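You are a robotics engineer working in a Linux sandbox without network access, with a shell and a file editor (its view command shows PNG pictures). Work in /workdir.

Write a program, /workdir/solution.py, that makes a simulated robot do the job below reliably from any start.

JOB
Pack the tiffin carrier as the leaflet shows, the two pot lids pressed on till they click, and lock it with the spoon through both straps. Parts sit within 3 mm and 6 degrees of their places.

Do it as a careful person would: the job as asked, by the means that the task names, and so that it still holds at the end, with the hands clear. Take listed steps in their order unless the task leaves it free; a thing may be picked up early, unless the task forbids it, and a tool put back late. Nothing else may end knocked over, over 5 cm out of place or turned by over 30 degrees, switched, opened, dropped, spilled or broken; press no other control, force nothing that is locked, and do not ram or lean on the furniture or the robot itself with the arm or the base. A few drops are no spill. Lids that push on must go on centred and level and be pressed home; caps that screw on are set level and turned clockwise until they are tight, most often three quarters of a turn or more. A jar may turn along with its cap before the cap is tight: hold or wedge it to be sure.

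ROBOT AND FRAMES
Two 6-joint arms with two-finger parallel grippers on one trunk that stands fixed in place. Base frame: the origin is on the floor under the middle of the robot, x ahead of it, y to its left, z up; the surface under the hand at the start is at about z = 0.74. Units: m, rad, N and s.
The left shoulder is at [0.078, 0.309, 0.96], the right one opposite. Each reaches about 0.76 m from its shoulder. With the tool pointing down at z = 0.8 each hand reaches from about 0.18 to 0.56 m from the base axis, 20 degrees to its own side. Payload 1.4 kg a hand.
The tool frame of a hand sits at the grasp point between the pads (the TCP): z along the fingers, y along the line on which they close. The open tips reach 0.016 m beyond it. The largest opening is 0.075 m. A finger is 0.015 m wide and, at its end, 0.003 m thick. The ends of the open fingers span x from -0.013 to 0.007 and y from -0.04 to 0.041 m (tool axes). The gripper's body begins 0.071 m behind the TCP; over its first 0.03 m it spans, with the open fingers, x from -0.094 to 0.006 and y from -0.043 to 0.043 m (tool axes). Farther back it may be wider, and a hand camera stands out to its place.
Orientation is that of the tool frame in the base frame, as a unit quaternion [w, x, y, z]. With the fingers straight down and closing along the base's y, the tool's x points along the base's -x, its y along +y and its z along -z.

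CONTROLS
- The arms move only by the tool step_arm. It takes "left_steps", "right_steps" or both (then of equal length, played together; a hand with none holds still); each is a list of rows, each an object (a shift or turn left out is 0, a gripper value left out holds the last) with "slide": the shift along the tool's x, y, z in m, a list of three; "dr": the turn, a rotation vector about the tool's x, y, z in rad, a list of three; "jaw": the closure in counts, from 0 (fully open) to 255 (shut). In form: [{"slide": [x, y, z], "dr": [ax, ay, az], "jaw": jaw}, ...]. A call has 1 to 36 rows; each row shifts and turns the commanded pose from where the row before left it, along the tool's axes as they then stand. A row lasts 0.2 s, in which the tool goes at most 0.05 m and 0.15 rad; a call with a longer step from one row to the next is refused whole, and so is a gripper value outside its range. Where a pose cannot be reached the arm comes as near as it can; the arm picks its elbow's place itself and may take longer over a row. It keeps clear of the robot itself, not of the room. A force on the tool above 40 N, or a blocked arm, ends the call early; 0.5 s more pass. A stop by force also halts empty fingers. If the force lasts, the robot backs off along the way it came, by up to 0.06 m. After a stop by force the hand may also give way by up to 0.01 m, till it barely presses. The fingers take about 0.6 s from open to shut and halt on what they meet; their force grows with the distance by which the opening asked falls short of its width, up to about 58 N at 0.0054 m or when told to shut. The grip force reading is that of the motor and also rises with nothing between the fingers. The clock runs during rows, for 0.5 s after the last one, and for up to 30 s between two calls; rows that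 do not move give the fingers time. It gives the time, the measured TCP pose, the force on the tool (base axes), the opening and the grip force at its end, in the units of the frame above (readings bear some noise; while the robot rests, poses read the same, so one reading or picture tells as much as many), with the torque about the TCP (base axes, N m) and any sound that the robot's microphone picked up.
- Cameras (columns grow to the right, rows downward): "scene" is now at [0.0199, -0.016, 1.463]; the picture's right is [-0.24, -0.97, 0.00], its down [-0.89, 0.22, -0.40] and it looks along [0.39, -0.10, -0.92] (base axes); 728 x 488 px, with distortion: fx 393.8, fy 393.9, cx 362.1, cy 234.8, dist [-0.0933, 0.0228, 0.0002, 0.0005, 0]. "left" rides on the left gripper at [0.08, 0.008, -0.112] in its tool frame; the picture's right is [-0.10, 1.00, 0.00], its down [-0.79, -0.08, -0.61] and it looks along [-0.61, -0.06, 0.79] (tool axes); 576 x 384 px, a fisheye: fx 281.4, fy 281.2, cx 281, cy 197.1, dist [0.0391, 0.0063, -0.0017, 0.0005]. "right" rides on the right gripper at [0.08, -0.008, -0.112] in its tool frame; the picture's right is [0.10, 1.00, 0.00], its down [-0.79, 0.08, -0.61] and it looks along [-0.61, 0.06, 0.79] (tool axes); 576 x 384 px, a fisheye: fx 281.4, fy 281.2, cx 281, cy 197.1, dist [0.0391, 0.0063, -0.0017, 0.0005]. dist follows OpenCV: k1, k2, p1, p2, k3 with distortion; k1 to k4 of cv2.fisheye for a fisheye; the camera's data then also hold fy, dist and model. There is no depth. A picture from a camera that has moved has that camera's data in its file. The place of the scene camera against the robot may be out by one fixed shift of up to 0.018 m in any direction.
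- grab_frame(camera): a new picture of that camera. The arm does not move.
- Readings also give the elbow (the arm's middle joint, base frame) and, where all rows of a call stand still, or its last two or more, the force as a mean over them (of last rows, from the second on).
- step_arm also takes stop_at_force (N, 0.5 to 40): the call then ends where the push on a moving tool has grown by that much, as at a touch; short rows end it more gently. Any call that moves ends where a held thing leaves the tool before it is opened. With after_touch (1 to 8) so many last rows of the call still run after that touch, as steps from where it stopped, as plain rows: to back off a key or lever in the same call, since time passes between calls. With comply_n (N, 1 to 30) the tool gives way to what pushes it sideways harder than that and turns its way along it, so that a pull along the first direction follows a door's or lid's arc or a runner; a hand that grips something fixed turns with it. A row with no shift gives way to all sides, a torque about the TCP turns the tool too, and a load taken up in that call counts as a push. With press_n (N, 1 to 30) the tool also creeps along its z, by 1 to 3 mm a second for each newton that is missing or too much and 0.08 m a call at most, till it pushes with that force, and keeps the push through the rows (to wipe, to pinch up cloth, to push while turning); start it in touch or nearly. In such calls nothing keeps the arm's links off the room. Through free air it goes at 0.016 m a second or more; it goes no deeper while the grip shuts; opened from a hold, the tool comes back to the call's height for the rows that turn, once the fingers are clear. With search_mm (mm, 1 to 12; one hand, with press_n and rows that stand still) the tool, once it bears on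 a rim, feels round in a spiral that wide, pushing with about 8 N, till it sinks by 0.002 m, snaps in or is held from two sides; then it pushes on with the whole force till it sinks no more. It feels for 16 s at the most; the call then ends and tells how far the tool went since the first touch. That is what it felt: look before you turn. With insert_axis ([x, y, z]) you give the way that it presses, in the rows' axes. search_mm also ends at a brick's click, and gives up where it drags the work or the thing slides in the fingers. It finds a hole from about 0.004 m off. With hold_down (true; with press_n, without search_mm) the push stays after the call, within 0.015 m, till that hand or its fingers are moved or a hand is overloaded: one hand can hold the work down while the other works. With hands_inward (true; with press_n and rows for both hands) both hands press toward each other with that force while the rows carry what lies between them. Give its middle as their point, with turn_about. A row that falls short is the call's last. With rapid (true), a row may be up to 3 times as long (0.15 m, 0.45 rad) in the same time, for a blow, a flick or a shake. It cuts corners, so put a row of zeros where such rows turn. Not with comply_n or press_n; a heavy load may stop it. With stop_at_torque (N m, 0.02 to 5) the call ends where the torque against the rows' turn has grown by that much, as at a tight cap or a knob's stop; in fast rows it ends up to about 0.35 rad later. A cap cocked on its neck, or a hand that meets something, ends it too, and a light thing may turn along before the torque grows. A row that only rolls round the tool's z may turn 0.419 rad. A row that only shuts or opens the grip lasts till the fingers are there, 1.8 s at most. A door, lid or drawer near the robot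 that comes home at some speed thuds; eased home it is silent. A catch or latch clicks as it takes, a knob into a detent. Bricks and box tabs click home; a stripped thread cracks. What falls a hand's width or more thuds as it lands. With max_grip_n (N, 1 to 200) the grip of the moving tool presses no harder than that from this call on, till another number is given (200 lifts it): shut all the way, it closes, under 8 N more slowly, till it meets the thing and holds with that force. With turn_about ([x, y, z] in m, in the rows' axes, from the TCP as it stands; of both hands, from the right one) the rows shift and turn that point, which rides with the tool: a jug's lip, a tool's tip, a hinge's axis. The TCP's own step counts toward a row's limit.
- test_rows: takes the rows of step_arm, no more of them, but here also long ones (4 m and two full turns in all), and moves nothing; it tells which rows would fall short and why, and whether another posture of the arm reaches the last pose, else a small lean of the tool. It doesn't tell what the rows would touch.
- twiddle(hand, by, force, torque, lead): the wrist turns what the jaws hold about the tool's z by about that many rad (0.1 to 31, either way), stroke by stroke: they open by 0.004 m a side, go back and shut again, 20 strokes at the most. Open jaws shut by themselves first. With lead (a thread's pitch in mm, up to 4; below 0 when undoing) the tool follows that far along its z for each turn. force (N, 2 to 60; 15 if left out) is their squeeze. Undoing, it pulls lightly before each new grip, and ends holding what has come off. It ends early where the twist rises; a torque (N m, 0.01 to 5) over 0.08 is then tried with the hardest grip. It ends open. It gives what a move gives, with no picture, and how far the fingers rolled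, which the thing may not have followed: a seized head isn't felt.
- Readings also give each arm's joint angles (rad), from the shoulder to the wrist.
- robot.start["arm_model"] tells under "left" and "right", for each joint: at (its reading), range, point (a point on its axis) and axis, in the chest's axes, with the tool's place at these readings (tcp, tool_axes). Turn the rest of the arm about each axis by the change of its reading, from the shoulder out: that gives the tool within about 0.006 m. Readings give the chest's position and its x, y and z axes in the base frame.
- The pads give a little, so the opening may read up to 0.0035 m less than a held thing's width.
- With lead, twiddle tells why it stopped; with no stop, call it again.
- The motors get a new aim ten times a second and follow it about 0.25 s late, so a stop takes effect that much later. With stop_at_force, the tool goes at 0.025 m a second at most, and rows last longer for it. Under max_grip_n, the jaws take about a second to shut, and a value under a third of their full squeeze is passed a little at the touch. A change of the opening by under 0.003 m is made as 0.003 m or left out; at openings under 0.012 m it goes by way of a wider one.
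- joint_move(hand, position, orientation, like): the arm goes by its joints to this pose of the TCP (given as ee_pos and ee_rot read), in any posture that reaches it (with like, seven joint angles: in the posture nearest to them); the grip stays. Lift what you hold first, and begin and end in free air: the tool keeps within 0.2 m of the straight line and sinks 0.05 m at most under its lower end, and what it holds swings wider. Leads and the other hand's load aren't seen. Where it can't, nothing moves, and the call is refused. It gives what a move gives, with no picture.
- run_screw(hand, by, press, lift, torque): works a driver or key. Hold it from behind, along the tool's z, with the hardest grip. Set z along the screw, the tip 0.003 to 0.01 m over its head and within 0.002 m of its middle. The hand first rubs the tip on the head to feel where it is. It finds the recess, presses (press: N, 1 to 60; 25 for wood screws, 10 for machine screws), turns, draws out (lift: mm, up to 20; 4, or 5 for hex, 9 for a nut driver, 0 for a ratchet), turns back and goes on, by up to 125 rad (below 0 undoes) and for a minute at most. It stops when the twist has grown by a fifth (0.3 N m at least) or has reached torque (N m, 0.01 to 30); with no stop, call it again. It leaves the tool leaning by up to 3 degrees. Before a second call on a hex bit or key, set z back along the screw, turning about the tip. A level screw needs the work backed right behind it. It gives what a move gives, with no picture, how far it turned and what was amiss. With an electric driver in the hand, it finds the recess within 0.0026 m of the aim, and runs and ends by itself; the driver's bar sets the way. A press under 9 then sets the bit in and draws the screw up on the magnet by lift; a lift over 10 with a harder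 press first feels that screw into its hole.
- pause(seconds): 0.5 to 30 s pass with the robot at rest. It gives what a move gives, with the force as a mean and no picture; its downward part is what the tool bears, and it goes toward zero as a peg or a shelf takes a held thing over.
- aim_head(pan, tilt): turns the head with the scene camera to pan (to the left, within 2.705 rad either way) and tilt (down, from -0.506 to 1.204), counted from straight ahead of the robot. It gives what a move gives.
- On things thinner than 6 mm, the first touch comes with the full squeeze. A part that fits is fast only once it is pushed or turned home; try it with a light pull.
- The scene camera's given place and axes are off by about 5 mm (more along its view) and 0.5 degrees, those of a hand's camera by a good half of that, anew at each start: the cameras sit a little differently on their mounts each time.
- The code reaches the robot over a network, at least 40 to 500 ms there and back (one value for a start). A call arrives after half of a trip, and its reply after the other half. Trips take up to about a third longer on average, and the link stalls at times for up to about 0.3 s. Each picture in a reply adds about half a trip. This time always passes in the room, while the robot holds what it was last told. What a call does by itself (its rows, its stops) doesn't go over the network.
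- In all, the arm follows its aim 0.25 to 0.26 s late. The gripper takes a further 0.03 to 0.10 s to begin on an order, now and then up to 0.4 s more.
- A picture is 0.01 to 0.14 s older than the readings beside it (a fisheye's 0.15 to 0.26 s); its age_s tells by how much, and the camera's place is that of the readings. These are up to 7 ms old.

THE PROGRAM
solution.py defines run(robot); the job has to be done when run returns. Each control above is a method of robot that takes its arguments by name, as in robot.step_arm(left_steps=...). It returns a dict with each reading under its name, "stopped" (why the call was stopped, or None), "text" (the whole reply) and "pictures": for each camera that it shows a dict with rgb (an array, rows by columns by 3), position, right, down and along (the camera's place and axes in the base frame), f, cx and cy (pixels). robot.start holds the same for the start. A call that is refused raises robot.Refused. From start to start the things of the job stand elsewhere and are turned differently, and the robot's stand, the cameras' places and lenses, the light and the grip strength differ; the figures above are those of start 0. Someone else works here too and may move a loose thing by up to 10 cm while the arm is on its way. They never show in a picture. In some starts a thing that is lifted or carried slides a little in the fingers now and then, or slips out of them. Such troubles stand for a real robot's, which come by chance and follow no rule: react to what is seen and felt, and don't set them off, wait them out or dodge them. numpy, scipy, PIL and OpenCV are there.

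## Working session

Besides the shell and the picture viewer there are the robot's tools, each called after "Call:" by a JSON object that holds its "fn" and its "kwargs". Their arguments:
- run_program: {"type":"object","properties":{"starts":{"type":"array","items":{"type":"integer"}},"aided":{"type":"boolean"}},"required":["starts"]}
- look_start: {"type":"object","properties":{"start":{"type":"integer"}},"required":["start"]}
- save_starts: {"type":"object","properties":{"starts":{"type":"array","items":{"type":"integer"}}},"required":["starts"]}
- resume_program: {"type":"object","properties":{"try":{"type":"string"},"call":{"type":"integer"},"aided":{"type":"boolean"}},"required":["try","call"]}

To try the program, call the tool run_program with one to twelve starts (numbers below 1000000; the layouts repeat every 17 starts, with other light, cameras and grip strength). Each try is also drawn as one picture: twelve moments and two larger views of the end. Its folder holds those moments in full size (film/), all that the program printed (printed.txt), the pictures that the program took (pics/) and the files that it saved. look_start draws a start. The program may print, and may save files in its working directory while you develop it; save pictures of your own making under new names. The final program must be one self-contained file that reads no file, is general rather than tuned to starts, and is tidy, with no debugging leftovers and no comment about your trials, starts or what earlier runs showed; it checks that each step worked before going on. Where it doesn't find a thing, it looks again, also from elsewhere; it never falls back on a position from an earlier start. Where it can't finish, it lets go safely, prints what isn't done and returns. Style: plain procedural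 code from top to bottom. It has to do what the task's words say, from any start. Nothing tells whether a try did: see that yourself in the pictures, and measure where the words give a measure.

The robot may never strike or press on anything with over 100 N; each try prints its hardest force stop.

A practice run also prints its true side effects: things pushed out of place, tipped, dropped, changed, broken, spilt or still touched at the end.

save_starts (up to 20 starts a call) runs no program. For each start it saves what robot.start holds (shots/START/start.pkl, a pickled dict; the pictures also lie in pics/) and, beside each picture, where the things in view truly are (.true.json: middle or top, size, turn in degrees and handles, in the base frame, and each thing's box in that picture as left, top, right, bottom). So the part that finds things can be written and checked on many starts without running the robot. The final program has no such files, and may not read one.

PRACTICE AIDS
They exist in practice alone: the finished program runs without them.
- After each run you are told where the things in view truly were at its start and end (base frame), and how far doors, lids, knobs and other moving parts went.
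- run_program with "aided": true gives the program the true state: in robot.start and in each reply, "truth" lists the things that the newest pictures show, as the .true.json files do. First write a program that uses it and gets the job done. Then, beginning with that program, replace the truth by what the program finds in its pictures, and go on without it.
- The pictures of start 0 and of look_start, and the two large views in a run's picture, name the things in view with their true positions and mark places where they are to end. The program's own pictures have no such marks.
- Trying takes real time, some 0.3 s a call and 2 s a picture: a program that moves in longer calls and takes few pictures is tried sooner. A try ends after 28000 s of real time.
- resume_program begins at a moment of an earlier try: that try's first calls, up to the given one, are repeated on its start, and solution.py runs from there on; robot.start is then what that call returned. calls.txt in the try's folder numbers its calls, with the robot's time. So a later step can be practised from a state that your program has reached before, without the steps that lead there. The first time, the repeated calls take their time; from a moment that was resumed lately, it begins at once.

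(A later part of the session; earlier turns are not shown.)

```bash
cd /workdir; cat src/p3_filter.py
```

```text
# ---------------------------------------------------------------- what is known, and how well
# The filter's state: for each arm the error of its base, its joints' offsets, their bending under
# weight, their present play and the error of its camera's mount; the scene camera's error; and
# for each part a correction of its pose on whatever carries it (table, hand or frame).

BLOCKS = [(hand, item) for hand in SIDE for item in ('base', 'offset', 'bend', 'play', 'mount')] + ['scene', *SHAPES]
AT = {key: slice(6 * i, 6 * i + 6) for i, key in enumerate(BLOCKS)}
SIZE = 6 * len(BLOCKS)
BENDING = np.array([0, 0.1, 0.2, 1, 1, 1])
PLAY = np.array([3, 2, 2, 3.5, 4, 4]) * 1e-3
belief, arms, things = {}, {}, {}


def forget(key, sigma):
    belief['x'][AT[key]] = 0
    belief['P'][AT[key], :] = belief['P'][:, AT[key]] = 0
    doubt(key, sigma)


def doubt(key, sigma, axes=np.eye(4)):
    root = adjoint(axes) * sigma
    belief['P'][AT[key], AT[key]] += root @ root.T


def begin_belief():
    belief.update(x=np.zeros(SIZE), P=np.zeros((SIZE, SIZE)))
    things.clear()
    for hand in SIDE:
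        doubt((hand, 'base'), spread(7, 5, 1.2, 1.2))
        doubt((hand, 'offset'), np.array([15, 20, 20, 35, 35, 35]) * 1e-3)
        doubt((hand, 'bend'), 0.012)
        belief['x'][AT[hand, 'bend']] = 0.01
        doubt((hand, 'play'), PLAY)
        doubt((hand, 'mount'), spread(1.7, 3.7, 0.27, 0.27))
    doubt('scene', spread(11, 13, 0.6, 0.6))


def loosen_play(hand, travel):
    """Joints that have moved may now lie anywhere in their play."""
    at, keep = AT[hand, 'play'], 0.99 * np.exp(-np.abs(travel) / 0.03)
    belief['x'][at] *= keep
    belief['P'][at, :] *= keep[:, None]
    belief['P'][:, at] *= keep
    doubt((hand, 'play'), PLAY * np.sqrt(1 - keep ** 2))


def set_thing(name, carrier, T, sigma):
    """Enters a part at the pose T on its carrier: 'table', a hand, or another part."""
    things[name] = dict(carrier=carrier, pose=T)
    forget(name, sigma)


def set_turned(name, T):
    """Gives a part new axes, at the pose T in its old ones."""
    at, back = AT[name], adjoint(inverse(T))
    things[name]['pose'] = things[name]['pose'] @ to_pose(belief['x'][at]) @ T
    belief['x'][at] = 0
    belief['P'][at, :] = back @ belief['P'][at, :]
    belief['P'][:, at] = belief['P'][:, at] @ back.T
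    for thing in things.values():
        if thing['carrier'] == name:
            thing['pose'] = inverse(T) @ thing['pose']


def base_error(hand):
    return SHOULDER[hand] @ to_pose(belief['x'][AT[hand, 'base']]) @ inverse(SHOULDER[hand])


def load_torques(hand, frames, twists):
    """The joint torques of what the hand carries and of the push that it exerts."""
    point = apply(frames[6], arms[hand]['load_at'][None])[..., 0, :]
    return torques(twists, point, arms[hand]['load'])


def joint_errors(hand, q):
    """True minus read joint angles, and the torques that bend the joints."""
    frames = links(hand, q)
    twists = joint_twists(hand, frames)
    bending = BENDING * (own_weight(frames, twists) + load_torques(hand, frames, twists))
    x = belief['x']
    return x[AT[hand, 'offset']] + x[AT[hand, 'play']] + x[AT[hand, 'bend']] * bending, bending


def readings_for(hand, T):
    """The joint readings at which the tool truly has the pose T."""
    q = joints_for(hand, inverse(base_error(hand)) @ T)
    return q - joint_errors(hand, q)[0]


def true_links(hand, q):
    base = base_error(hand)
    return [base @ F for F in links(hand, q + joint_errors(hand, q)[0])]


def located(name):
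    """The pose of a hand, a part or the table, and how it moves with the filter's state."""
    J = np.zeros((6, SIZE))
    if name == 'table':
        return shift(z=TABLE), J
    if name in SIDE:
        frames = true_links(name, arms[name]['q'])
        twists = joint_twists(name, frames).T
        J[:, AT[name, 'base']] = adjoint(SHOULDER[name])
        J[:, AT[name, 'offset']] = J[:, AT[name, 'play']] = twists
        J[:, AT[name, 'bend']] = twists * joint_errors(name, arms[name]['q'])[1]
        return frames[6], J
    return carried(located(things[name]['carrier']), things[name]['pose'], name)


def carried(carrier, pose, key):
    T = carrier[0] @ pose @ to_pose(belief['x'][AT[key]])
    J = carrier[1].copy()
    J[:, AT[key]] += adjoint(T)
    return T, J


def pose_of(name):
    return located(name)[0]


def relative(name, reference):
    return inverse(pose_of(reference)) @ pose_of(name)


def uncertainty(name, reference):
    """Standard deviations of a part's pose against another, in the part's own axes."""
    T, J = located(name)
    J = adjoint(inverse(T)) @ (J - located(reference)[1])
    return np.sqrt(np.abs(np.diag(J @ belief['P'] @ J.T)))


def standing(name, sideways, yaw_deg):
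    """The doubt about a part that stands on the table; the spoon may lie on its rest or beside it."""
    return spread(sideways, 0.2, 0.1, yaw_deg) + SHAPES[name].get('unsteady', 0)


def lay_flat(name):
    """Tells the filter that a part stands level on the table."""
    T, J = located(name)
    J = (adjoint(inverse(T)) @ J)[2:5]
    level = shift(z=TABLE - T[2, 3]) @ upright(T)
    gain = belief['P'] @ J.T @ np.linalg.inv(J @ belief['P'] @ J.T + np.diag(standing(name, 0, 0)[2:5] ** 2))
    belief['x'] += gain @ to_six(inverse(T) @ level)[2:5]
    belief['P'] -= gain @ J @ belief['P']


# ---------------------------------------------------------------- pictures

def prepare(picture, camera):
    picture = dict(picture, camera=camera)
    picture['image'] = cv2.GaussianBlur(picture['rgb'].astype(np.float32), (0, 0), 0.8)
    picture['given'] = shift(*picture['position'])
    axes = np.column_stack([picture['right'], picture['down'], picture['along']])
    picture['given'][:3, :3] = Rotation.from_matrix(axes).as_matrix()
    return picture


def camera_located(picture):
    if picture['camera'] == 'scene':
        return carried((np.eye(4), np.zeros((6, SIZE))), picture['given'], 'scene')
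    hand = picture['camera']
    return carried(located(hand), MOUNT[hand], (hand, 'mount'))


def project(picture, X):
    k = picture['dist']
    if picture['model'] == 'fisheye':
        r = np.hypot(X[..., 0], X[..., 1]) + 1e-12
        t = np.arctan2(r, X[..., 2])
        scale = t * np.polyval([k[3], k[2], k[1], k[0], 1], np.minimum(t * t, 2.5)) / r
        x, y = X[..., 0] * scale, X[..., 1] * scale
    else:
        a, b = np.moveaxis(X[..., :2] / np.maximum(X[..., 2:], 1e-3), -1, 0)
        r2 = a * a + b * b
        scale = np.polyval([k[4], k[1], k[0], 1], r2)
        x = a * scale + 2 * k[2] * a * b + k[3] * (r2 + 2 * a * a)
        y = b * scale + k[2] * (r2 + 2 * b * b) + 2 * k[3] * a * b
    return np.stack([picture['f'] * x + picture['cx'], picture['fy'] * y + picture['cy']], -1)


def sample(image, uv):
    return cv2.remap(image, np.clip(uv, -9, 9999).astype(np.float32), None, cv2.INTER_LINEAR)


def open_view(picture):
    """Pixels that show the room: inside the lens's circle and clear of the camera's own hand."""
    rows, columns = picture['rgb'].shape[:2]
    clear = np.zeros((rows, columns), np.uint8)
    clear[3:-3, 3:-3] = 1
    hand = picture['camera']
    if hand in SIDE:
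        v, u = np.indices(clear.shape)
        clear[np.hypot(u - picture['cx'], v - picture['cy']) > 1.06 * picture['f']] = 0
        if picture.get('fingers'):
            return clear
        eye = inverse(MOUNT[hand] @ to_pose(belief['x'][AT[hand, 'mount']]))
        for piece, aside in hand_pieces(arms[hand]['width']):
            uv = project(picture, apply(eye @ shift(y=aside), piece['outline']))
            cv2.fillConvexPoly(clear, cv2.convexHull(uv.round().astype(np.int32)), 0)
    return cv2.erode(clear, np.ones((5, 5), np.uint8))


def crosses_convex(planes, start, ends):
    """Which of the lines from start to the ends pass through a convex piece."""
    a, b = planes[:, :3] @ start + planes[:, 3], ends @ planes[:, :3].T + planes[:, 3]
    at = a / (a - b + 1e-12)
    enters = np.where(a > 0, np.where(b > 0, 2, at), 0).max(1)
    leaves = np.where((a <= 0) & (b > 0), at, 1).min(1)
    return enters < leaves


def crosses_shape(shape, start, ends):
    start, ends = start / MM, ends / MM
    way, hit = ends - start, np.zeros(len(ends), bool)
    for radius, z in shape.get('discs', ()):
        t = (z - start[2]) / (way[:, 2] + 1e-9)
        hit |= (t > 0) & (t < 1) & (np.linalg.norm(start[:2] + t[:, None] * way[:, :2], axis=1) < radius)
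    for radius, low, high in shape.get('walls', ()):
        a, b = (way[:, :2] ** 2).sum(1) + 1e-9, way[:, :2] @ start[:2]
        root = b * b - a * (start[:2] @ start[:2] - radius ** 2)
        for t in (-b + np.sqrt(np.abs(root)) * np.array([[-1], [1]])) / a:
            z = start[2] + t * way[:, 2]
            hit |= (root > 0) & (t > 0) & (t < 1) & (z > low) & (z < high)
    for low, high in shape.get('boxes', ()):
        hit |= crosses_convex(np.c_[np.vstack([-np.eye(3), np.eye(3)]), np.r_[low, np.negative(high)]], start, ends)
    return hit


def rod_distance(points, starts, ends):
    """Distances from points (..., n, 3) to rods (..., m, 3), as (..., n, m)."""
    way = (ends - starts)[..., None, :, :]
    to = points[..., :, None, :] - starts[..., None, :, :]
    t = np.clip((to * way).sum(-1) / ((way * way).sum(-1) + 1e-12), 0, 1)
    return np.linalg.norm(to - t[..., None] * way, axis=-1)


def blockers(camera):
    """Everything that can stand in a camera's view, with its present pose."""
    parts = {name: inverse(pose_of(name)) for name in things}
    hands = [(hand, true_links(hand, arms[hand]['q'])) for hand in SIDE if hand != camera]
    return parts, hands


def hidden(points, eye, in_view):
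    ends = points + unit(eye - points) * 1.5 * MM
    hit = np.zeros(len(points), bool)
    middle = points.mean(0, keepdims=True)
    extent = np.linalg.norm(points - middle, axis=1).max()
    for name, back in in_view[0].items():
        shape, local = SHAPES[name], apply(back, np.vstack([eye, middle]))
        if rod_distance(UP[None] * shape['height'] * MM / 2, local[:1], local[1:]) < extent + 0.14:
            hit |= crosses_shape(shape, local[0], apply(back, ends))
    for hand, frames in in_view[1]:
        for piece, aside in hand_pieces(arms[hand]['width']):
            back = inverse(frames[6] @ shift(y=aside))
            hit |= crosses_convex(piece['planes'] - (0, 0, 0, 2 * MM), apply(back, eye[None])[0], apply(back, ends))
        starts, stops, radii = arm_rods(hand, frames)
        balls = (starts + np.linspace(0, 1, 8)[:, None, None] * (stops - starts)).reshape(-1, 3)
        hit |= (rod_distance(balls, eye[None], ends) < np.tile(radii, 8)[:, None] + 3 * MM).any(0)
    return hit


def outline_of(name):
    on_table = name not in things or things[name]['carrier'] == 'table'
    return SHAPES[name]['edges' if on_table or 'aloft' not in SHAPES[name] else 'aloft']


def facing(edges, T):
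    """The edge samples that a camera can see on a lone part whose pose in it is T."""
    view = unit(inverse(T)[:3, 3] - edges[:, :3])
    return ((edges[:, 6:9] * view).sum(1) > 0) & (edges[:, 15] * (edges[:, 9:12] * view).sum(1) <= 0)


def in_picture(picture, edges, T):
    """Pixels and outward normals of edge samples, and their shift by a small motion of the part."""
    X = apply(T, edges[:, :3])
    uv = project(picture, X)
    slope = np.stack([project(picture, X + 1e-5 * axis) - uv for axis in np.eye(3)], -1) / 1e-5
    tangent, outward = [(slope @ (edges[:, i:i + 3] @ T[:3, :3].T)[..., None])[..., 0] for i in (3, 9)]
    normal = unit(tangent[:, ::-1] * (1, -1))
    normal *= np.where((normal * outward).sum(1) < 0, -1, 1)[:, None]
    along = (normal[:, None] @ slope)[:, 0]
    return uv + normal * edges[:, 17:18], normal, np.hstack([along, np.cross(X, along)]), slope


def visible_edges(picture, edges, T, eye, in_view):
    edges = edges[facing(edges, T)]
    X = apply(T, edges[:, :3])
    edges = edges[(X[:, 2] > 0.02) & (sample(picture['clear'], project(picture, X)[None])[0] > 0)] if len(X) else edges
    if len(edges) and in_view:
        edges = edges[~hidden(apply(eye @ T, edges[:, :3]), eye[:3, 3], in_view)]
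    return against_background(edges, eye @ T, eye[:3, 3]) if in_view else edges


def against_background(edges, T, eye):
    """Steel is known to be brighter than the table only; before wall or leaflet any contrast counts."""
    ray = apply(T, edges[:, :3]) - eye
    behind = eye + ray * ((TABLE - eye[2]) / np.minimum(ray[:, 2], -1e-6))[:, None]
    off_table = (behind[:, 0] > 0.62) | (behind[:, 0] < STAND_FRONT) | (behind[:, 1] < -0.75)
    silhouette = ((edges[:, 9:12] @ T[:3, :3].T) * ray).sum(1) > 0
    edges = edges.copy()
    edges[off_table & silhouette & (edges[:, 12] == 1), 12] = 0
    return edges


def contrast(picture, edges, uv, normal, half):
    """The step in colour across each edge sample, at the pixels uv (samples, places, 2)."""
    across = half * normal.reshape(len(uv), -1, 2)
    step = sample(picture['image'], uv - across) - sample(picture['image'], uv + across)
    colour = edges[:, None, 12:15]
    return np.where(colour.any(-1), (step * colour).sum(-1), np.linalg.norm(step, axis=-1) * 0.7)


def best_shifts(picture, edges, uv, normal, scatter):
    """The few shifts in the picture, within the expected scatter, that suit an outline best."""
    reach = np.clip(3.5 * np.sqrt(np.diag(scatter)), 2, 50)
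    stride = 1.0 if reach.max() < 15 else 1.5
    us, vs = [np.arange(-int(r / stride), int(r / stride) + 1) * stride for r in reach]
    shifts = np.column_stack(grid(us, vs))
    few = slice(None, None, len(edges) // 70 + 1)
    steps = contrast(picture, edges[few], uv[few, None] + shifts, normal[few], 1.5)
    weight = np.where(edges[few, 16], 1, 0.4)
    score = weight @ np.tanh(steps / 20) / weight.sum()
    score -= 0.01 * ((shifts @ np.linalg.inv(scatter + np.eye(2))) * shifts).sum(1)
    score = score.reshape(len(us), len(vs)).astype(np.float32)
    peaks = np.flatnonzero(score >= cv2.dilate(score, np.ones((5, 5), np.uint8)))
    return shifts[peaks[np.argsort(-score.ravel()[peaks])[:3]]]


def edge_offsets(picture, edges, uv, normal, reach):
    """How far along its normal each sample's edge is found, and how clearly (0 to 1)."""
    offsets = np.arange(-reach - 0.5, reach + 0.6, 0.5)
    steps = contrast(picture, edges, uv[:, None] + normal[:, None] * offsets[:, None], normal, 0.6)
    middle = steps[:, 1:-1]
    peaks = np.where((middle >= steps[:, :-2]) & (middle >= steps[:, 2:]), middle, 0)
    best = np.argmax(np.sqrt(np.maximum(peaks, 0)) * np.exp(-0.7 * (offsets[1:-1] / reach) ** 2), 1)
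    rows = np.arange(len(edges))
    a, b, c = steps[rows, best], steps[rows, best + 1], steps[rows, best + 2]
    place = offsets[best + 1] + 0.5 * np.clip(0.5 * (a - c) / (a - 2 * b + c - 1e-9), -0.5, 0.5)
    return place, np.clip((peaks[rows, best] - 2.5) / 4, 0, 1)


def fit_outline(picture, edges, T, prior, motion, reaches):
    """Refines the small motion that lays an outline on its edges; prior is its covariance."""
    for reach in reaches:
        uv, normal, J, _ = in_picture(picture, edges, to_pose(motion) @ T)
        offset, clarity = edge_offsets(picture, edges, uv, normal, reach)
        # blur widens or shifts a whole outline a little: three nuisance terms allow for that
        nuisance = np.c_[0.3 * np.ones(len(uv)), 0.12 * normal]
        A, wanted, residual = np.hstack([J, nuisance]), offset + J @ motion, offset
        covariance = np.eye(9)
        covariance[:6, :6] = prior
        for scale in (0.6 * reach, 0.35 * reach, 0.3 * reach):
            weight = clarity / (1 + (residual / scale) ** 2) ** 2 / 0.45 ** 2
            H, b = A.T @ (A * weight[:, None]), A.T @ (weight * wanted)
            pull = np.linalg.solve(np.eye(9) + H @ covariance, b)
            residual = wanted - A @ covariance @ pull
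        motion = (covariance @ pull)[:6]
    through = H[:6, 6:] @ np.linalg.inv(H[6:, 6:] + np.eye(3))
    found = clarity * (np.abs(residual) < 0.8)
    needed = edges[:, 16] if edges[:, 16].sum() >= 10 else np.ones(len(edges))
    return dict(motion=motion, H=H[:6, :6] - through @ H[6:, :6], pull=pull[:6], surprise=pull[:6] @ motion,
                found=found.sum(), share=found @ needed / needed.sum(), edges=edges, residual=residual, hits=found)


def match(picture, edges, where, in_view):
    """Looks for an outline near where the filter expects it; None if too little of it is in view."""
    eye, eye_slope = camera_located(picture)
    T = inverse(eye) @ where[0]
    J = adjoint(inverse(eye)) @ (where[1] - eye_slope)
    prior = J @ belief['P'] @ J.T
    seen = visible_edges(picture, edges, T, eye, in_view)
    if len(seen) < 14:
        return None
    uv, normal, normal_slope, slope = in_picture(picture, seen, T)
    X = apply(T, seen[:, :3])
    drift = np.concatenate([slope, np.cross(X[:, None], slope)], -1).mean(0)
    scatter = drift @ prior @ drift.T
    wobble = np.sqrt(((normal_slope @ prior) * normal_slope).sum(1).max())
    starts, reaches = [np.zeros(6)], (2.5, 2, 1.5)
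    if wobble > 1.0:
        gain = prior @ drift.T @ np.linalg.inv(scatter + 0.1 * np.eye(2))
        starts += [gain @ step for step in best_shifts(picture, seen, uv, normal, scatter)]
        reaches = (6, 4, 3, 2) if wobble > 3 else (3, 2)
    fits = [fit_outline(picture, seen, T, prior, start, reaches) for start in starts]
    fit = max(fits, key=lambda f: f['found'] * (1 - 0.005 * f['surprise']))
    if wobble > 1.0:
        seen = visible_edges(picture, edges, to_pose(fit['motion']) @ T, eye, None)
        if len(seen) and in_view:
            seen = against_background(seen[~hidden(apply(eye @ T, seen[:, :3]), eye[:3, 3], in_view)], eye @ T, eye[:3, 3])
        if len(seen) < 14:
            return None
        fit = fit_outline(picture, seen, T, prior, fit['motion'], (2, 1.5))
    return dict(fit, J=J, prior=prior, pose=to_pose(fit['motion']) @ T)


def refit(picture, name, pose, sigma, in_view):
    """Fits a part's outline from a guess at its pose in the room, whatever the filter holds of it."""
    eye = camera_located(picture)[0]
    T = inverse(eye) @ pose
    prior = adjoint(T) @ np.diag(sigma ** 2) @ adjoint(T).T
    others = ({other: entry for other, entry in in_view[0].items() if other != name}, in_view[1])
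    others[0][name] = inverse(pose)
    seen = visible_edges(picture, outline_of(name), T, eye, others)
    if len(seen) < 14:
        return dict(found=0, share=0)
    fit = fit_outline(picture, seen, T, prior, np.zeros(6), (4, 3, 2, 1.5))
    return dict(fit, pose=to_pose(fit['motion']) @ T, place=eye @ to_pose(fit['motion']) @ T)


def likeliest(picture, name, poses, edges, count):
    """Of many poses of a part in the room, the few distinct ones whose edges meet the most contrast."""
    Ts = inverse(camera_located(picture)[0]) @ poses
    uv, ahead, out = [np.swapaxes(project(picture, apply(Ts, edges[:, :3] + step)), 0, 1)
                      for step in (0, 1e-4 * edges[:, 3:6], 1e-4 * edges[:, 9:12])]
    normal = unit((ahead - uv)[..., ::-1] * (1, -1))
    normal *= np.sign((normal * (out - uv)).sum(-1, keepdims=True))
    score = (np.tanh(contrast(picture, edges, uv, normal, 1.5) / 20) * sample(picture['clear'], uv)).sum(0)
    chosen = []
    for _ in range(count):
        chosen.append(np.argmax(score))
        score[np.linalg.norm(uv - uv[:, chosen[-1:]], axis=-1).mean(0) < 4] = -np.inf
    return poses[chosen]


def after_slip(picture, name, in_view):
    """The best fit of a held part, had it slid or swung between the fingers."""
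    hand, T = pose_of(things[name]['carrier']) @ PINCH, pose_of(name)
    along, up, swing = grid(np.linspace(-1, 1, 17), np.linspace(-1, 1, 9), np.linspace(-1, 1, 7))
    slid = shift(0.012 * along * (name not in TIERS), 0, 0.008 * up) @ turn('y', 12 * DEG * swing)
    poses = hand @ slid @ inverse(hand) @ T @ turn('z', 16 * DEG * along * (name in TIERS))
    eye = camera_located(picture)[0]
    seen = visible_edges(picture, outline_of(name), inverse(eye) @ T, eye, in_view)
    guesses = likeliest(picture, name, poses, seen, 3) if len(seen) >= 14 else []
    return max((refit(picture, name, guess, spread(2, 2, 2, 3), in_view) for guess in guesses),
               key=lambda fit: fit['found'], default=dict(found=0))


def absorb(fit):
    spill = belief['P'] @ fit['J'].T
    belief['x'] += spill @ fit['pull']
    P = belief['P'] - spill @ np.linalg.solve(np.eye(6) + fit['H'] @ fit['prior'], fit['H']) @ spill.T
    belief['P'] = (P + P.T) / 2


def misses(fit):
    return len(fit['edges']) - fit['found']


def convincing(fit, share=0.55):
    return fit is not None and fit['share'] > share and fit['found'] > 12 and fit['surprise'] < 30


def study(picture):
    """Updates the filter from a picture; tells for each part in view whether it was found."""
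    picture['clear'] = open_view(picture)
    eye = camera_located(picture)[0]

    def prominence(name):
        X = apply(inverse(eye) @ pose_of(name), np.zeros((1, 3)))[0]
        return min(SHAPES[name]['radius'], 57) / np.linalg.norm(X) / (1 + 500 * uncertainty(name, 'table')[2])

    verdict, in_view = {}, blockers(picture['camera'])
    for name in sorted((name for name in things if not things[name].get('covered')), key=prominence, reverse=True):
        fit = match(picture, outline_of(name), located(name), in_view)
        hand = things[name]['carrier']
        if hand == picture['camera'] and fit is not None and misses(fit) > 6:
            other = after_slip(picture, name, in_view)
            if other['found'] > 1.08 * fit['found'] + 9 and other['share'] > 0.55 and misses(other) < misses(fit) - 6:
                note_slip(name, fit, other)
                set_thing(name, hand, inverse(pose_of(hand)) @ other['place'], spread(1.5, 1.5, 1.5, 1.5))
                in_view = blockers(hand)
                fit = match(picture, outline_of(name), located(name), in_view)
        if fit is not None:
            verdict[name] = dict(fit, good=convincing(fit, 0.55 if outline_of(name) is SHAPES[name]['edges'] else 0.4))
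            if verdict[name]['good']:
                absorb(fit)
                in_view = blockers(picture['camera']) if fit['surprise'] > 1 else in_view
    return verdict


def study_fingers(picture):
    """Finds how a camera sits on its hand, from the outline of the open fingers."""
    hand = picture['camera']
    picture['clear'] = open_view(dict(picture, fingers=True))
    fit = match(picture, finger_edges(hand), located(hand), None)
    if convincing(fit):
        absorb(fit)
    return fit


def note_slip(name, fit, other):
    print('   SLIP', name, round(fit['found']), round(other['found']), (to_six(inverse(pose_of(name)) @ other['place']) * (1e3, 1e3, 1e3, 57, 57, 57)).round(1))
```

```bash
cd /workdir; cat src/p4_plan.py src/p5_move.py
```

```text
# ---------------------------------------------------------------- room to move
# Paths are arrays of joint readings. A cargo is a part's name with its pose in the hand.

FAR = 0.06
LEVERS = np.array([0.45, 0.45, 0.4, 0.22, 0.17, 0.1])
STAND_FRONT, STAND_TOP = 0.16, 0.86
room = {}


def balls(points, radius=0.0):
    return np.column_stack([points, np.broadcast_to(radius, len(points))])


def arm_balls(hand, q):
    frames = true_links(hand, q)
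    starts, ends, radii = arm_rods(hand, frames)
    along = starts + np.linspace(0, 1, 7)[:, None, None] * (ends - starts)
    fingers = [apply(frames[6] @ shift(y=aside), piece['corners']) for piece, aside in hand_pieces(arms[hand]['width'])]
    return np.vstack([balls(along.reshape(-1, 3), np.tile(radii, 7) + 0.01), balls(np.vstack(fingers), 0.02)])


def surroundings(without=()):
    """Balls (x, y, z, radius) that stand for all things in the room but the arms and the named parts."""
    neck = balls(block_points((-20,), (0,), np.arange(900, 1500, 50)), 0.075)
    parts = [balls(apply(pose_of(name), SHAPES[name]['points'])) for name in things if name not in without]
    return np.vstack([room['clutter'], neck] + parts)


def off_stand(hand, frames, corners):
    """The gap between an arm and the slab that the robot's shoulders stand on."""
    starts, ends, radii = arm_rods(hand, frames)
    points = np.concatenate([apply(frames[6], corners), starts[:, 1:], ends[:, 1:]], 1)
    gaps = np.maximum(points[..., 0] - STAND_FRONT, points[..., 2] - STAND_TOP) - 0.003
    return (gaps - np.r_[np.zeros(len(corners)), radii[1:], radii[1:]]).min(1)


def clearance(hand, path, width, others, cargo=None, ground=None):
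    """How near the arm, the hand and its cargo come to anything, at each point of a path."""
    frames = true_links(hand, path)
    starts, ends, radii = arm_rods(hand, frames)
    corners = np.vstack([piece['corners'] + (0, aside, 0) for piece, aside in hand_pieces(width)])
    body = apply(frames[6], corners)
    gap = np.minimum(off_stand(hand, frames, corners), off_stand(hand, links(hand, path), corners))
    gap = np.minimum(np.minimum(gap, FAR), body[..., 1].min(1) - room['wall'])
    for end in (starts[:, 1:], ends[:, 1:]):
        above = np.minimum(end[..., 2] - (ground or TABLE), end[..., 1] - room['wall'])
        gap = np.minimum(gap, (above - radii[1:]).min(1))
    if ground:
        gap = np.minimum(gap, body[..., 2].min(1) - ground)
    foot = starts[:, :1] - (0, 0, 0.07)
    outer = np.concatenate([body, ends[:, -1:]], 1)
    own = rod_distance(outer, np.concatenate([foot, starts[:, :1]], 1), np.concatenate([starts[:, :1], ends[:, :1]], 1))
    gap = np.minimum(gap, own.min((1, 2)) - 0.075)
    for i in range(len(radii)):
        span = np.vstack([starts[:, i], ends[:, i]])
        reach = (radii[i] + FAR + others[:, 3])[:, None]
        near = others[((others[:, :3] > span.min(0) - reach) & (others[:, :3] < span.max(0) + reach)).all(1)]
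        if len(near):
            distance = rod_distance(near[:, :3], starts[:, i:i + 1], ends[:, i:i + 1])[..., 0]
            gap = np.minimum(gap, (distance - near[:, 3]).min(1) - radii[i])
    local = apply(inverse(frames[6]), others[:, :3])
    local[..., 1] = np.abs(local[..., 1])
    at, which = np.nonzero((np.abs(local - (-0.045, 0, -0.034)) - others[:, 3:] < np.array([52, 65, 50]) * MM + FAR).all(-1))
    near = local[at, which]
    inside = [((near - (0, aside, 0)) @ piece['planes'][:, :3].T + piece['planes'][:, 3]).max(1)
              for piece, aside in [(PALM, 0)] + [(piece, width / 2) for piece in FINGERS[1]]]
    np.minimum.at(gap, at, np.min(inside, 0) - others[which, 3])
    if cargo:
        shape, T = SHAPES[cargo[0]], frames[6] @ cargo[1]
        local = apply(inverse(T), others[:, :3]) / MM
        local[..., 0] = np.maximum(np.abs(local[..., 0]) - shape['radius'] + shape['girth'], 0)
        aside = np.linalg.norm(local[..., :2], axis=-1) - shape['girth']
        beyond = np.maximum(aside, np.abs(local[..., 2] - shape['height'] / 2) - shape['height'] / 2) * MM
        front = np.maximum(T[:, 0, 3] - shape['radius'] * MM - STAND_FRONT, T[:, 2, 3] - STAND_TOP)
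        own = rod_distance(T[:, None, :3, 3], starts[:, :1], ends[:, :1])[:, 0, 0] - shape['radius'] * MM - 0.06
        gap = np.min([gap, (beyond - others[:, 3]).min(1), front, own, T[:, 2, 3] - ground,
                      T[:, 1, 3] - shape['radius'] * MM - room['wall']], 0)
    return gap


def straight(hand, poses, step=0.008):
    """The path along straight lines through the given poses of the tool."""
    way = [poses[0]]
    for a, b in zip(poses, poses[1:]):
        motion = to_six(inverse(a) @ b)
        count = int(max(np.linalg.norm(motion[:3]), 0.2 * np.linalg.norm(motion[3:])) / step) + 1
        way += [a @ to_pose(motion * (i + 1) / count) for i in range(count)]
    return readings_for(hand, np.array(way))


def levelled(hand, path, cargo):
    if cargo is None:
        return path
    T = true_links(hand, path)[6] @ cargo[1]
    return readings_for(hand, shift(*T[:, :3, 3].T) @ turn('z', heading(T)) @ inverse(cargo[1]))


def travel(a, b):
    return np.linalg.norm((a - b) * LEVERS, axis=-1)


def blend(hand, a, b, cargo):
    """From one posture to another by the joints, with the cargo kept level on the way."""
    share = np.linspace(0, 1, int(travel(a, b) / 0.015) + 3)[:, None]
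    path = levelled(hand, a + share * (b - a), cargo)
    return path + (1 - share) * (a - path[0]) + share * (b - path[-1])


def route(hand, start, goal, width, cargo=None):
    """A free path between two postures: the shortest over waypoints above them and strewn between."""
    others = np.vstack([surroundings(cargo[:1] if cargo else ()), arm_balls(OTHER[hand], arms[OTHER[hand]]['q'])])
    nodes = ends = np.array([start, goal])
    tight = clearance(hand, ends, width, others, cargo, room['ground'])
    tools = true_links(hand, ends)[6]

    def slack(path, margin):
        away = np.linalg.norm(true_links(hand, path)[6][:, None, :3, 3] - tools[:, :3, 3], axis=-1)
        wanted = np.minimum(margin, (tight - 0.003 + 8 * margin * np.maximum(away - 0.015, 0)).min(1))
        return np.minimum(0.2 * (joint_room(path) - min(0.03, joint_room(ends).min() - 0.01)),
                          clearance(hand, path, width, others, cargo, room['ground']) - wanted)

    for count, margin in ((30, 0.024), (120, 0.022), (200, 0.016), (200, 0.01)):
        rise = np.repeat(np.arange(0.03, 0.3, 0.03), 2)
        above = readings_for(hand, shift(z=rise) @ np.tile(tools, (len(rise) // 2, 1, 1)))
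        between = start + rng.uniform(-0.1, 1.1, (count, 6)).mean(1, keepdims=True) * (goal - start)
        between = np.where(rng.random((count, 1)) < 0.5, between, ends[rng.integers(2, size=count)])
        offsets = rng.normal((-0.03, 0, 0.08), (0.06, 0.06, 0.09), (count, 3))
        strewn = readings_for(hand, shift(*offsets.T) @ true_links(hand, between + rng.normal(0, 0.15, (count, 6)))[6])
        fresh = levelled(hand, np.vstack([above, strewn]), cargo)
        nodes = np.vstack([nodes, fresh[slack(fresh, margin) > 0]])
        cost, legs, scaled = travel(nodes[:, None], nodes) + 0.03, {}, nodes * LEVERS
        for _ in range(30 + count // 2):
            before = dijkstra(cost, indices=0, return_predecessors=True)[1]
            if before[1] < 0:
                break
            chain = [1]
            while chain[0] != 0:
                chain.insert(0, before[chain[0]])
            for i, j in zip(chain, chain[1:]):
                if (i, j) not in legs:
                    legs[i, j] = blend(hand, nodes[i], nodes[j], cargo)
                    free = slack(legs[i, j], margin)
                    if free.min() < 0 or np.abs(np.diff(legs[i, j], axis=0)).max() > 0.35:
                        worst = scaled[i] + np.argmin(free) / (len(free) - 1) * (scaled[j] - scaled[i])
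                        cost[rod_distance(worst[None], scaled[:, None], scaled[None])[:, 0] < -1.5 * free.min()] = np.inf
                        cost[i, j] = cost[j, i] = np.inf
                        break
            else:
                return np.vstack([start[None]] + [legs[pair][1:] for pair in zip(chain, chain[1:])])
    raise Trouble(f'no free way for the {hand} hand')


# ---------------------------------------------------------------- where to take hold

def grasps(name):
    """Poses of the tool on a part, with their cost: the camera sees best with little lean."""
    shape = SHAPES[name]
    around, yaw, roll, lean = grid(shape.get('around', (0,)), shape.get('facings', (0,)), shape.get('rolls', (0,)),
                                   (*range(-32, 41, 8), 46, 50, 53))
    poses = (turn('z', around * DEG) @ shift(*np.array(shape['hold']) * MM) @ turn('x', roll * DEG)
             @ pointing(yaw * DEG, lean * DEG) @ inverse(PINCH))
    costs = (np.maximum(0, lean - 12) / 18) ** 2 + (np.minimum(0, lean) / 25) ** 2 + (around / 90) ** 2
    return poses, costs + (roll / shape.get('bad_roll', 20)) ** 2


def likenesses(name):
    """The turns about its axis that leave a part looking the same."""
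    return turn('z', np.arange(0, 2 * np.pi - 0.01, SHAPES[name].get('period', 10 * DEG)))


def opening(name):
    return min(0.075, (SHAPES[name]['thickness'] + 2 * SHAPES[name]['spare']) * MM)


def strain(path):
    """The cost of postures near the ends of the joints' travel or with a nearly straight elbow."""
    return (np.maximum(0, 1 - joint_room(path) / 0.3) ** 2 + np.maximum(0, 4.5 - (path[..., 2] - CRANK) / 0.2) ** 2
            + 0.05 * path[..., 5] ** 2)


def options(name, poses, hands=HANDS, grasp=None, graze=0.0):
    """The least cost of leading a part through poses, by hand, grasp and likeness of the part."""
    tools, own = grasps(name) if grasp is None else (grasp[None], np.zeros(1))
    ways = poses @ likenesses(name)[:, None]
    least = np.full((2, len(tools), len(ways)), np.inf)
    for hand in hands:
        keys = readings_for(hand, ways @ tools[:, None, None])
        least[HANDS.index(hand)] = np.where(joint_room(keys).min(-1) > 0.06, strain(keys).max(-1) + own[:, None] / 2, np.inf)
    return dict(name=name, ways=ways, tools=tools, least=least, known={}, others=surroundings((name,)) - (0, 0, 0, graze))


def full_cost(option, key):
    """The cost of a hand and grasp with regard to what stands around, and the part's last pose."""
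    if key not in option['known']:
        hand, grasp, width = HANDS[key[0]], option['tools'][key[1]], opening(option['name'])
        costs, best = option['least'][key], (np.inf, None)
        for i in np.argsort(costs):
            if costs[i] >= best[0]:
                break
            way = option['ways'][i]
            keys = readings_for(hand, way @ grasp)
            own = balls(apply(way[-1], SHAPES[option['name']]['points']))
            gap = min(clearance(hand, keys, width, option['others']).min(),
                      0.006 + clearance(hand, keys[-1:], width, own)[0])
            if gap > 0.002:
                path = straight(hand, way @ grasp, 0.015)
                gap = min(gap, clearance(hand, path, width, option['others']).min())
                cost = costs[i] + 3 * max(0, 1 - gap / 0.014) ** 2
                if gap > 0.002 and cost < best[0] and np.abs(np.diff(path, axis=0)).max() < 0.3:
                    best = (cost, way[-1])
        option['known'][key] = best
    return option['known'][key]


def pair_bounds(first, last):
    return first['least'].min(-1) + last['least'].min(-1)


def best_leg(first, last, limit=np.inf):
    """The cheapest hand and grasp that serve at both ends of a leg."""
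    bounds, best = pair_bounds(first, last), dict(cost=limit)
    for key in zip(*np.unravel_index(np.argsort(bounds, None), bounds.shape)):
        if bounds[key] >= best['cost']:
            break
        cost, end = full_cost(last, key)
        if cost < best['cost'] and cost + full_cost(first, key)[0] < best['cost']:
            best = dict(cost=cost + full_cost(first, key)[0], hand=HANDS[key[0]], grasp=last['tools'][key[1]],
                        start=full_cost(first, key)[1], end=end)
    return best if 'hand' in best else dict(cost=np.inf)


def vantage(hand, target, along, others):
    """A posture from which a hand's camera looks at a point from a little above, and from the side of a heading."""
    yaw, distance = grid(np.arange(0, 360, 4) * DEG, np.arange(0.22, 0.42, 0.02))
    eyes = shift(*target) @ pointing(yaw, 63 * DEG) @ shift(z=-distance)
    postures = readings_for(hand, shift(*eyes[:, :3, 3].T) @ pointing(yaw, 46 * DEG) @ shift(*-MOUNT[hand][:3, 3]))
    costs = strain(postures) + ((np.abs(wrap(yaw - along)) - 70 * DEG) / 0.5) ** 2 + (distance - 0.22) / 0.06
    free = (joint_room(postures) > 0.06) & (clearance(hand, postures, 0.075, others, ground=room['ground']) > 0.025)
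    if not free.any():
        raise Trouble(f'the {hand} hand has no place to watch from')
    return postures[np.argmin(np.where(free, costs, np.inf))]


def free_spots(name, near, count, reserved=()):
    """Places on the table with room for a part, the nearest to a point first."""
    spots = np.column_stack(grid(np.arange(0.2, 0.6, 0.01), np.arange(-0.6, 0.4, 0.01)))
    others = np.vstack([surroundings((name,)), *reserved])
    gap = (cdist(spots, others[:, :2]) - others[:, 3]).min(1)
    gap = np.minimum(gap, spots[:, 0] - STAND_FRONT) - SHAPES[name]['radius'] * MM
    costs = np.where(gap > 0.01, np.linalg.norm(spots - near, axis=1) + 2 * np.maximum(0, 0.03 - gap), np.inf)
    chosen = []
    while len(chosen) < count and costs.min() < np.inf:
        chosen.append(spots[np.argmin(costs)])
        costs[np.linalg.norm(spots - chosen[-1], axis=1) < 0.04] = np.inf
    return chosen


# ---------------------------------------------------------------- moving the arms
# A joint trails its aim by its friction and gives way to loads; the aims sent make up for both.

STIFFNESS = np.array([80, 80, 80, 10, 10, 10])
FRICTION = np.array([4, 4, 4, 6, 6, 5]) * 1e-3
JITTER = np.array([2.2, 3, 3, 2.5, 2.2, 2.2]) * 1e-3
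PARKED = np.array([-1.45, -0.38, 1.76, 1.25, 1.57, 0])
SUBSETS = np.array(list(itertools.product((0, 1), repeat=6)))


def read_arms(reply):
    """Takes the joints' readings, made finer by the reading of the tool's position."""
    for hand, arm in arms.items():
        q = np.delete(reply[hand + '_joint angles'], 2)
        frames = links(hand, q)
        tool = frames[6][:3, 3]
        J = adjoint(shift(*-tool))[:3] @ joint_twists(hand, frames).T
        q = q + J.T @ np.linalg.solve(J @ J.T + 0.01 * np.eye(3), reply[hand + '_ee_pos'] - tool)
        loosen_play(hand, q - arm.get('q', q))
        arm.update(q=q, width=reply[hand + '_gripper_width'])


def begin_arms(robot):
    for hand in SIDE:
        arms[hand] = dict(load=np.zeros(3), load_at=np.zeros(3), bias=np.zeros(6), gap=0.075, way=None)
    read_arms(robot.start)
    for hand in SIDE:
        take_aim(robot, hand)


def take_aim(robot, hand):
    """Sets the arm's aim to where it stands, so that the aim is known."""
    arm = arms[hand]
    arm['aim'] = aims_for(hand, arm['q'], np.zeros(6), arm['load'])
    T = links(hand, arm['aim'])[6]
    try:
        read_arms(robot.joint_move(hand=hand, position=T[:3, 3].tolist(),
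                                   orientation=np.roll(Rotation.from_matrix(T[:3, :3]).as_quat(), 1).tolist()))
    except robot.Refused:
        arm['aim'] = arm['q']


def aims_for(hand, q, way, load):
    """The aims at which joints that move the given way (1, -1 or 0) come to rest at q under a load."""
    arm, frames = arms[hand], links(hand, q)
    twists = joint_twists(hand, frames)
    borne = torques(twists, apply(frames[6], arm['load_at'][None])[..., 0, :], load)
    friction = FRICTION + 0.09 * np.abs(borne + own_weight(frames, twists)) / STIFFNESS
    return np.clip(q + arm['bias'] + way * friction - borne / STIFFNESS, LOWEST + 0.002, HIGHEST - 0.002)


def paced(path, speed):
    """A path as rows of 0.2 s that speed up and slow down smoothly."""
    along = np.r_[0, np.cumsum(np.maximum(travel(path[1:], path[:-1]), 0.2 * np.abs(np.diff(path, axis=0)).max(1)))]
    count = int(along[-1] / (0.2 * speed) + 0.7) + 1
    pace = np.minimum(np.minimum(np.arange(1, count + 3), np.arange(count + 2, 0, -1)), 3) if count > 1 else np.ones(1)
    marks = along[-1] * np.cumsum(pace) / pace.sum()
    return np.column_stack([np.interp(marks, along, joint) for joint in path.T])


def rows_to(hand, aims):
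    """The rows that lead from the present aim through the given ones."""
    rows, T = [], links(hand, arms[hand]['aim'])[6]
    for goal in links(hand, aims)[6]:
        step = to_six(inverse(T) @ goal)
        for left in range(int(max(np.linalg.norm(step[:3]) / 0.048, np.linalg.norm(step[3:]) / 0.145)) + 1, 0, -1):
            step = to_six(inverse(T) @ goal) / left
            rows.append(dict(slide=step[:3].tolist(), dr=step[3:].tolist()))
            T = T @ to_pose(step)
    arms[hand]['aim'] = aims[-1]
    return rows + [{}, {}]


def send(robot, hand, rows, **options):
    """Plays rows and notes any click; a stop by force ends the step."""
    for first in range(0, len(rows), 36):
        try:
            reply = robot.step_arm(**{hand + '_steps': rows[first:first + 36]}, **options)
        except robot.Refused as refusal:
            take_aim(robot, hand)
            raise Trouble(f'a move of the {hand} hand was refused: {refusal}') from refusal
        read_arms(reply)
        arms[hand]['clicked'] = arms[hand].get('clicked') or any(word in reply.get('heard', '') for word in ('snap', 'click'))
        if reply['stopped'] or 'out of reach' in reply['text']:
            take_aim(robot, hand)
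            raise Trouble(f'the {hand} hand was stopped: {reply["stopped"] or "out of reach"}')
    return reply


def learn_bias(hand, wanted, moved):
    """Joints that fell short of where they were sent, or went beyond it, will do much the same next time."""
    arm = arms[hand]
    short = wanted - arm['q']
    unhindered = np.abs(short).max() < 0.018
    arm['bias'] = np.clip(0.92 * arm['bias'] + 0.55 * unhindered * moved * np.clip(short, -0.008, 0.008), -0.012, 0.012)


def jaw_for(gap):
    return int(np.clip(round(255 - gap / 0.075 * 247), 0, 255)) if gap < 0.075 else 0


def drive(robot, hand, path, speed=0.2, load=None, gap=None):
    """Follows a path, while the load borne and the fingers' opening go over to new values."""
    arm, free = arms[hand], load is None
    goals = paced(np.vstack([arm['q'], path]), speed)
    load = arm['load'] if free else np.array(load, float)
    if len(goals) < 4 and np.linalg.norm(load - arm['load']) > 1:
        goals = np.vstack([goals, goals[[-1, -1, -1]]])
    loads = arm['load'] + np.linspace(0, 1, len(goals) + 1)[1:, None] * (load - arm['load'])
    ways, last = [np.zeros(6)], arm['q']
    for q in goals:
        moving = np.abs(q - last) > 0.0012
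        ways.append(np.where(moving, np.sign(q - last), ways[-1]))
        last = np.where(moving, q, last)
    rows = rows_to(hand, aims_for(hand, goals, np.array(ways[1:]), loads))
    if gap is not None and gap != arm['gap']:
        rows[0] = dict(rows[0], jaw=jaw_for(gap))
        arm['gap'] = gap
    arm.update(load=load, wanted=goals[-1])
    send(robot, hand, rows)
    learn_bias(hand, goals[-1], free * 0.6 * np.abs(ways[-1]))


def nudge(robot, hand, step, free=True):
    """A small step of some joints; the others get their aims set so that they stay where they are."""
    arm = arms[hand]
    wanted = arm['wanted'] = arm['q'] + step
    goals = np.linspace(arm['q'], wanted, int(travel(arm['q'], wanted) / 0.012) + 2)[1:]
    send(robot, hand, rows_to(hand, aims_for(hand, goals, np.sign(step), arm['load'])))
    learn_bias(hand, wanted, free * np.abs(np.sign(step)))


def best_step(hand, nose, goal, tolerance):
    """The joint step that best brings a pose on the hand to a goal; every joint moved adds its jitter."""
    frames = true_links(hand, arms[hand]['q'])
    miss = to_six(inverse(goal) @ frames[6] @ nose) / tolerance
    J = adjoint(inverse(goal)) @ joint_twists(hand, frames).T / tolerance[:, None] * SUBSETS[:, None]
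    steps = np.linalg.solve(np.swapaxes(J, 1, 2) @ J + 100 * np.eye(6), (-miss @ J)[..., None])
    costs = ((miss + (J @ steps)[..., 0]) ** 2).sum(1) + 0.5 * ((J * JITTER) ** 2).sum((1, 2))
    return steps[np.argmin(costs), :, 0] * (np.abs(miss).max() > 1)


def settle(robot, hand, nose, goal, tolerance, tries=4):
    """Nudges until the readings put a pose on the hand at its goal; tells whether it was there already."""
    for count in range(tries):
        step = best_step(hand, nose, goal, tolerance)
        if not step.any():
            return count == 0
        nudge(robot, hand, step)
    return False


def fingers(robot, hand, gap, **options):
    arms[hand]['gap'] = gap
    send(robot, hand, [dict(jaw=jaw_for(gap)), {}, {}], **options)


def cargo_of(hand):
    return next(((name, relative(name, hand)) for name in things if things[name]['carrier'] == hand), None)


def go(robot, hand, goal, gap=None):
    """Takes a free way to a posture."""
    arm, cargo = arms[hand], cargo_of(hand)
    path = route(hand, arm['q'], goal, max(arm['width'], gap or 0), cargo)
    drive(robot, hand, path, 0.12 if cargo else 0.2, gap=gap)


def slide(robot, hand, poses, speed=0.06, load=None):
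    """Goes straight through the given poses of the tool."""
    drive(robot, hand, straight(hand, [pose_of(hand), *poses])[1:], speed, load)


def rise(robot, hand, height, speed=0.06):
    """Goes straight up, as far as the joints allow."""
    path = straight(hand, [pose_of(hand), shift(z=height) @ pose_of(hand)], 0.004)
    drive(robot, hand, path[np.minimum.accumulate(joint_room(path) > min(0.03, joint_room(path[0]) - 0.004))], speed)


def park(robot, hand):
    if travel(arms[hand]['q'], PARKED) > 0.03:
        go(robot, hand, PARKED, 0.075)


def picture_of(robot, camera):
    return prepare(robot.grab_frame(camera=camera)['pictures'][camera], camera)


def look(robot, *cameras):
    """Studies a new picture from each camera; tells for each part in view how well it was found."""
    for name, thing in things.items():
        if thing['carrier'] in SIDE:
            doubt(name, SHAPES[name].get('creep', spread(0.5, 0.5, 0.5, 0.5)), relative(thing['carrier'], name) @ PINCH)
    fits = [entry for camera in cameras for entry in study(picture_of(robot, camera)).items()]
    return {name: dict(fit, share=np.mean([other['share'] for part, other in fits if part == name]))
            for name, fit in sorted(fits, key=lambda entry: entry[1]['good'])}
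```

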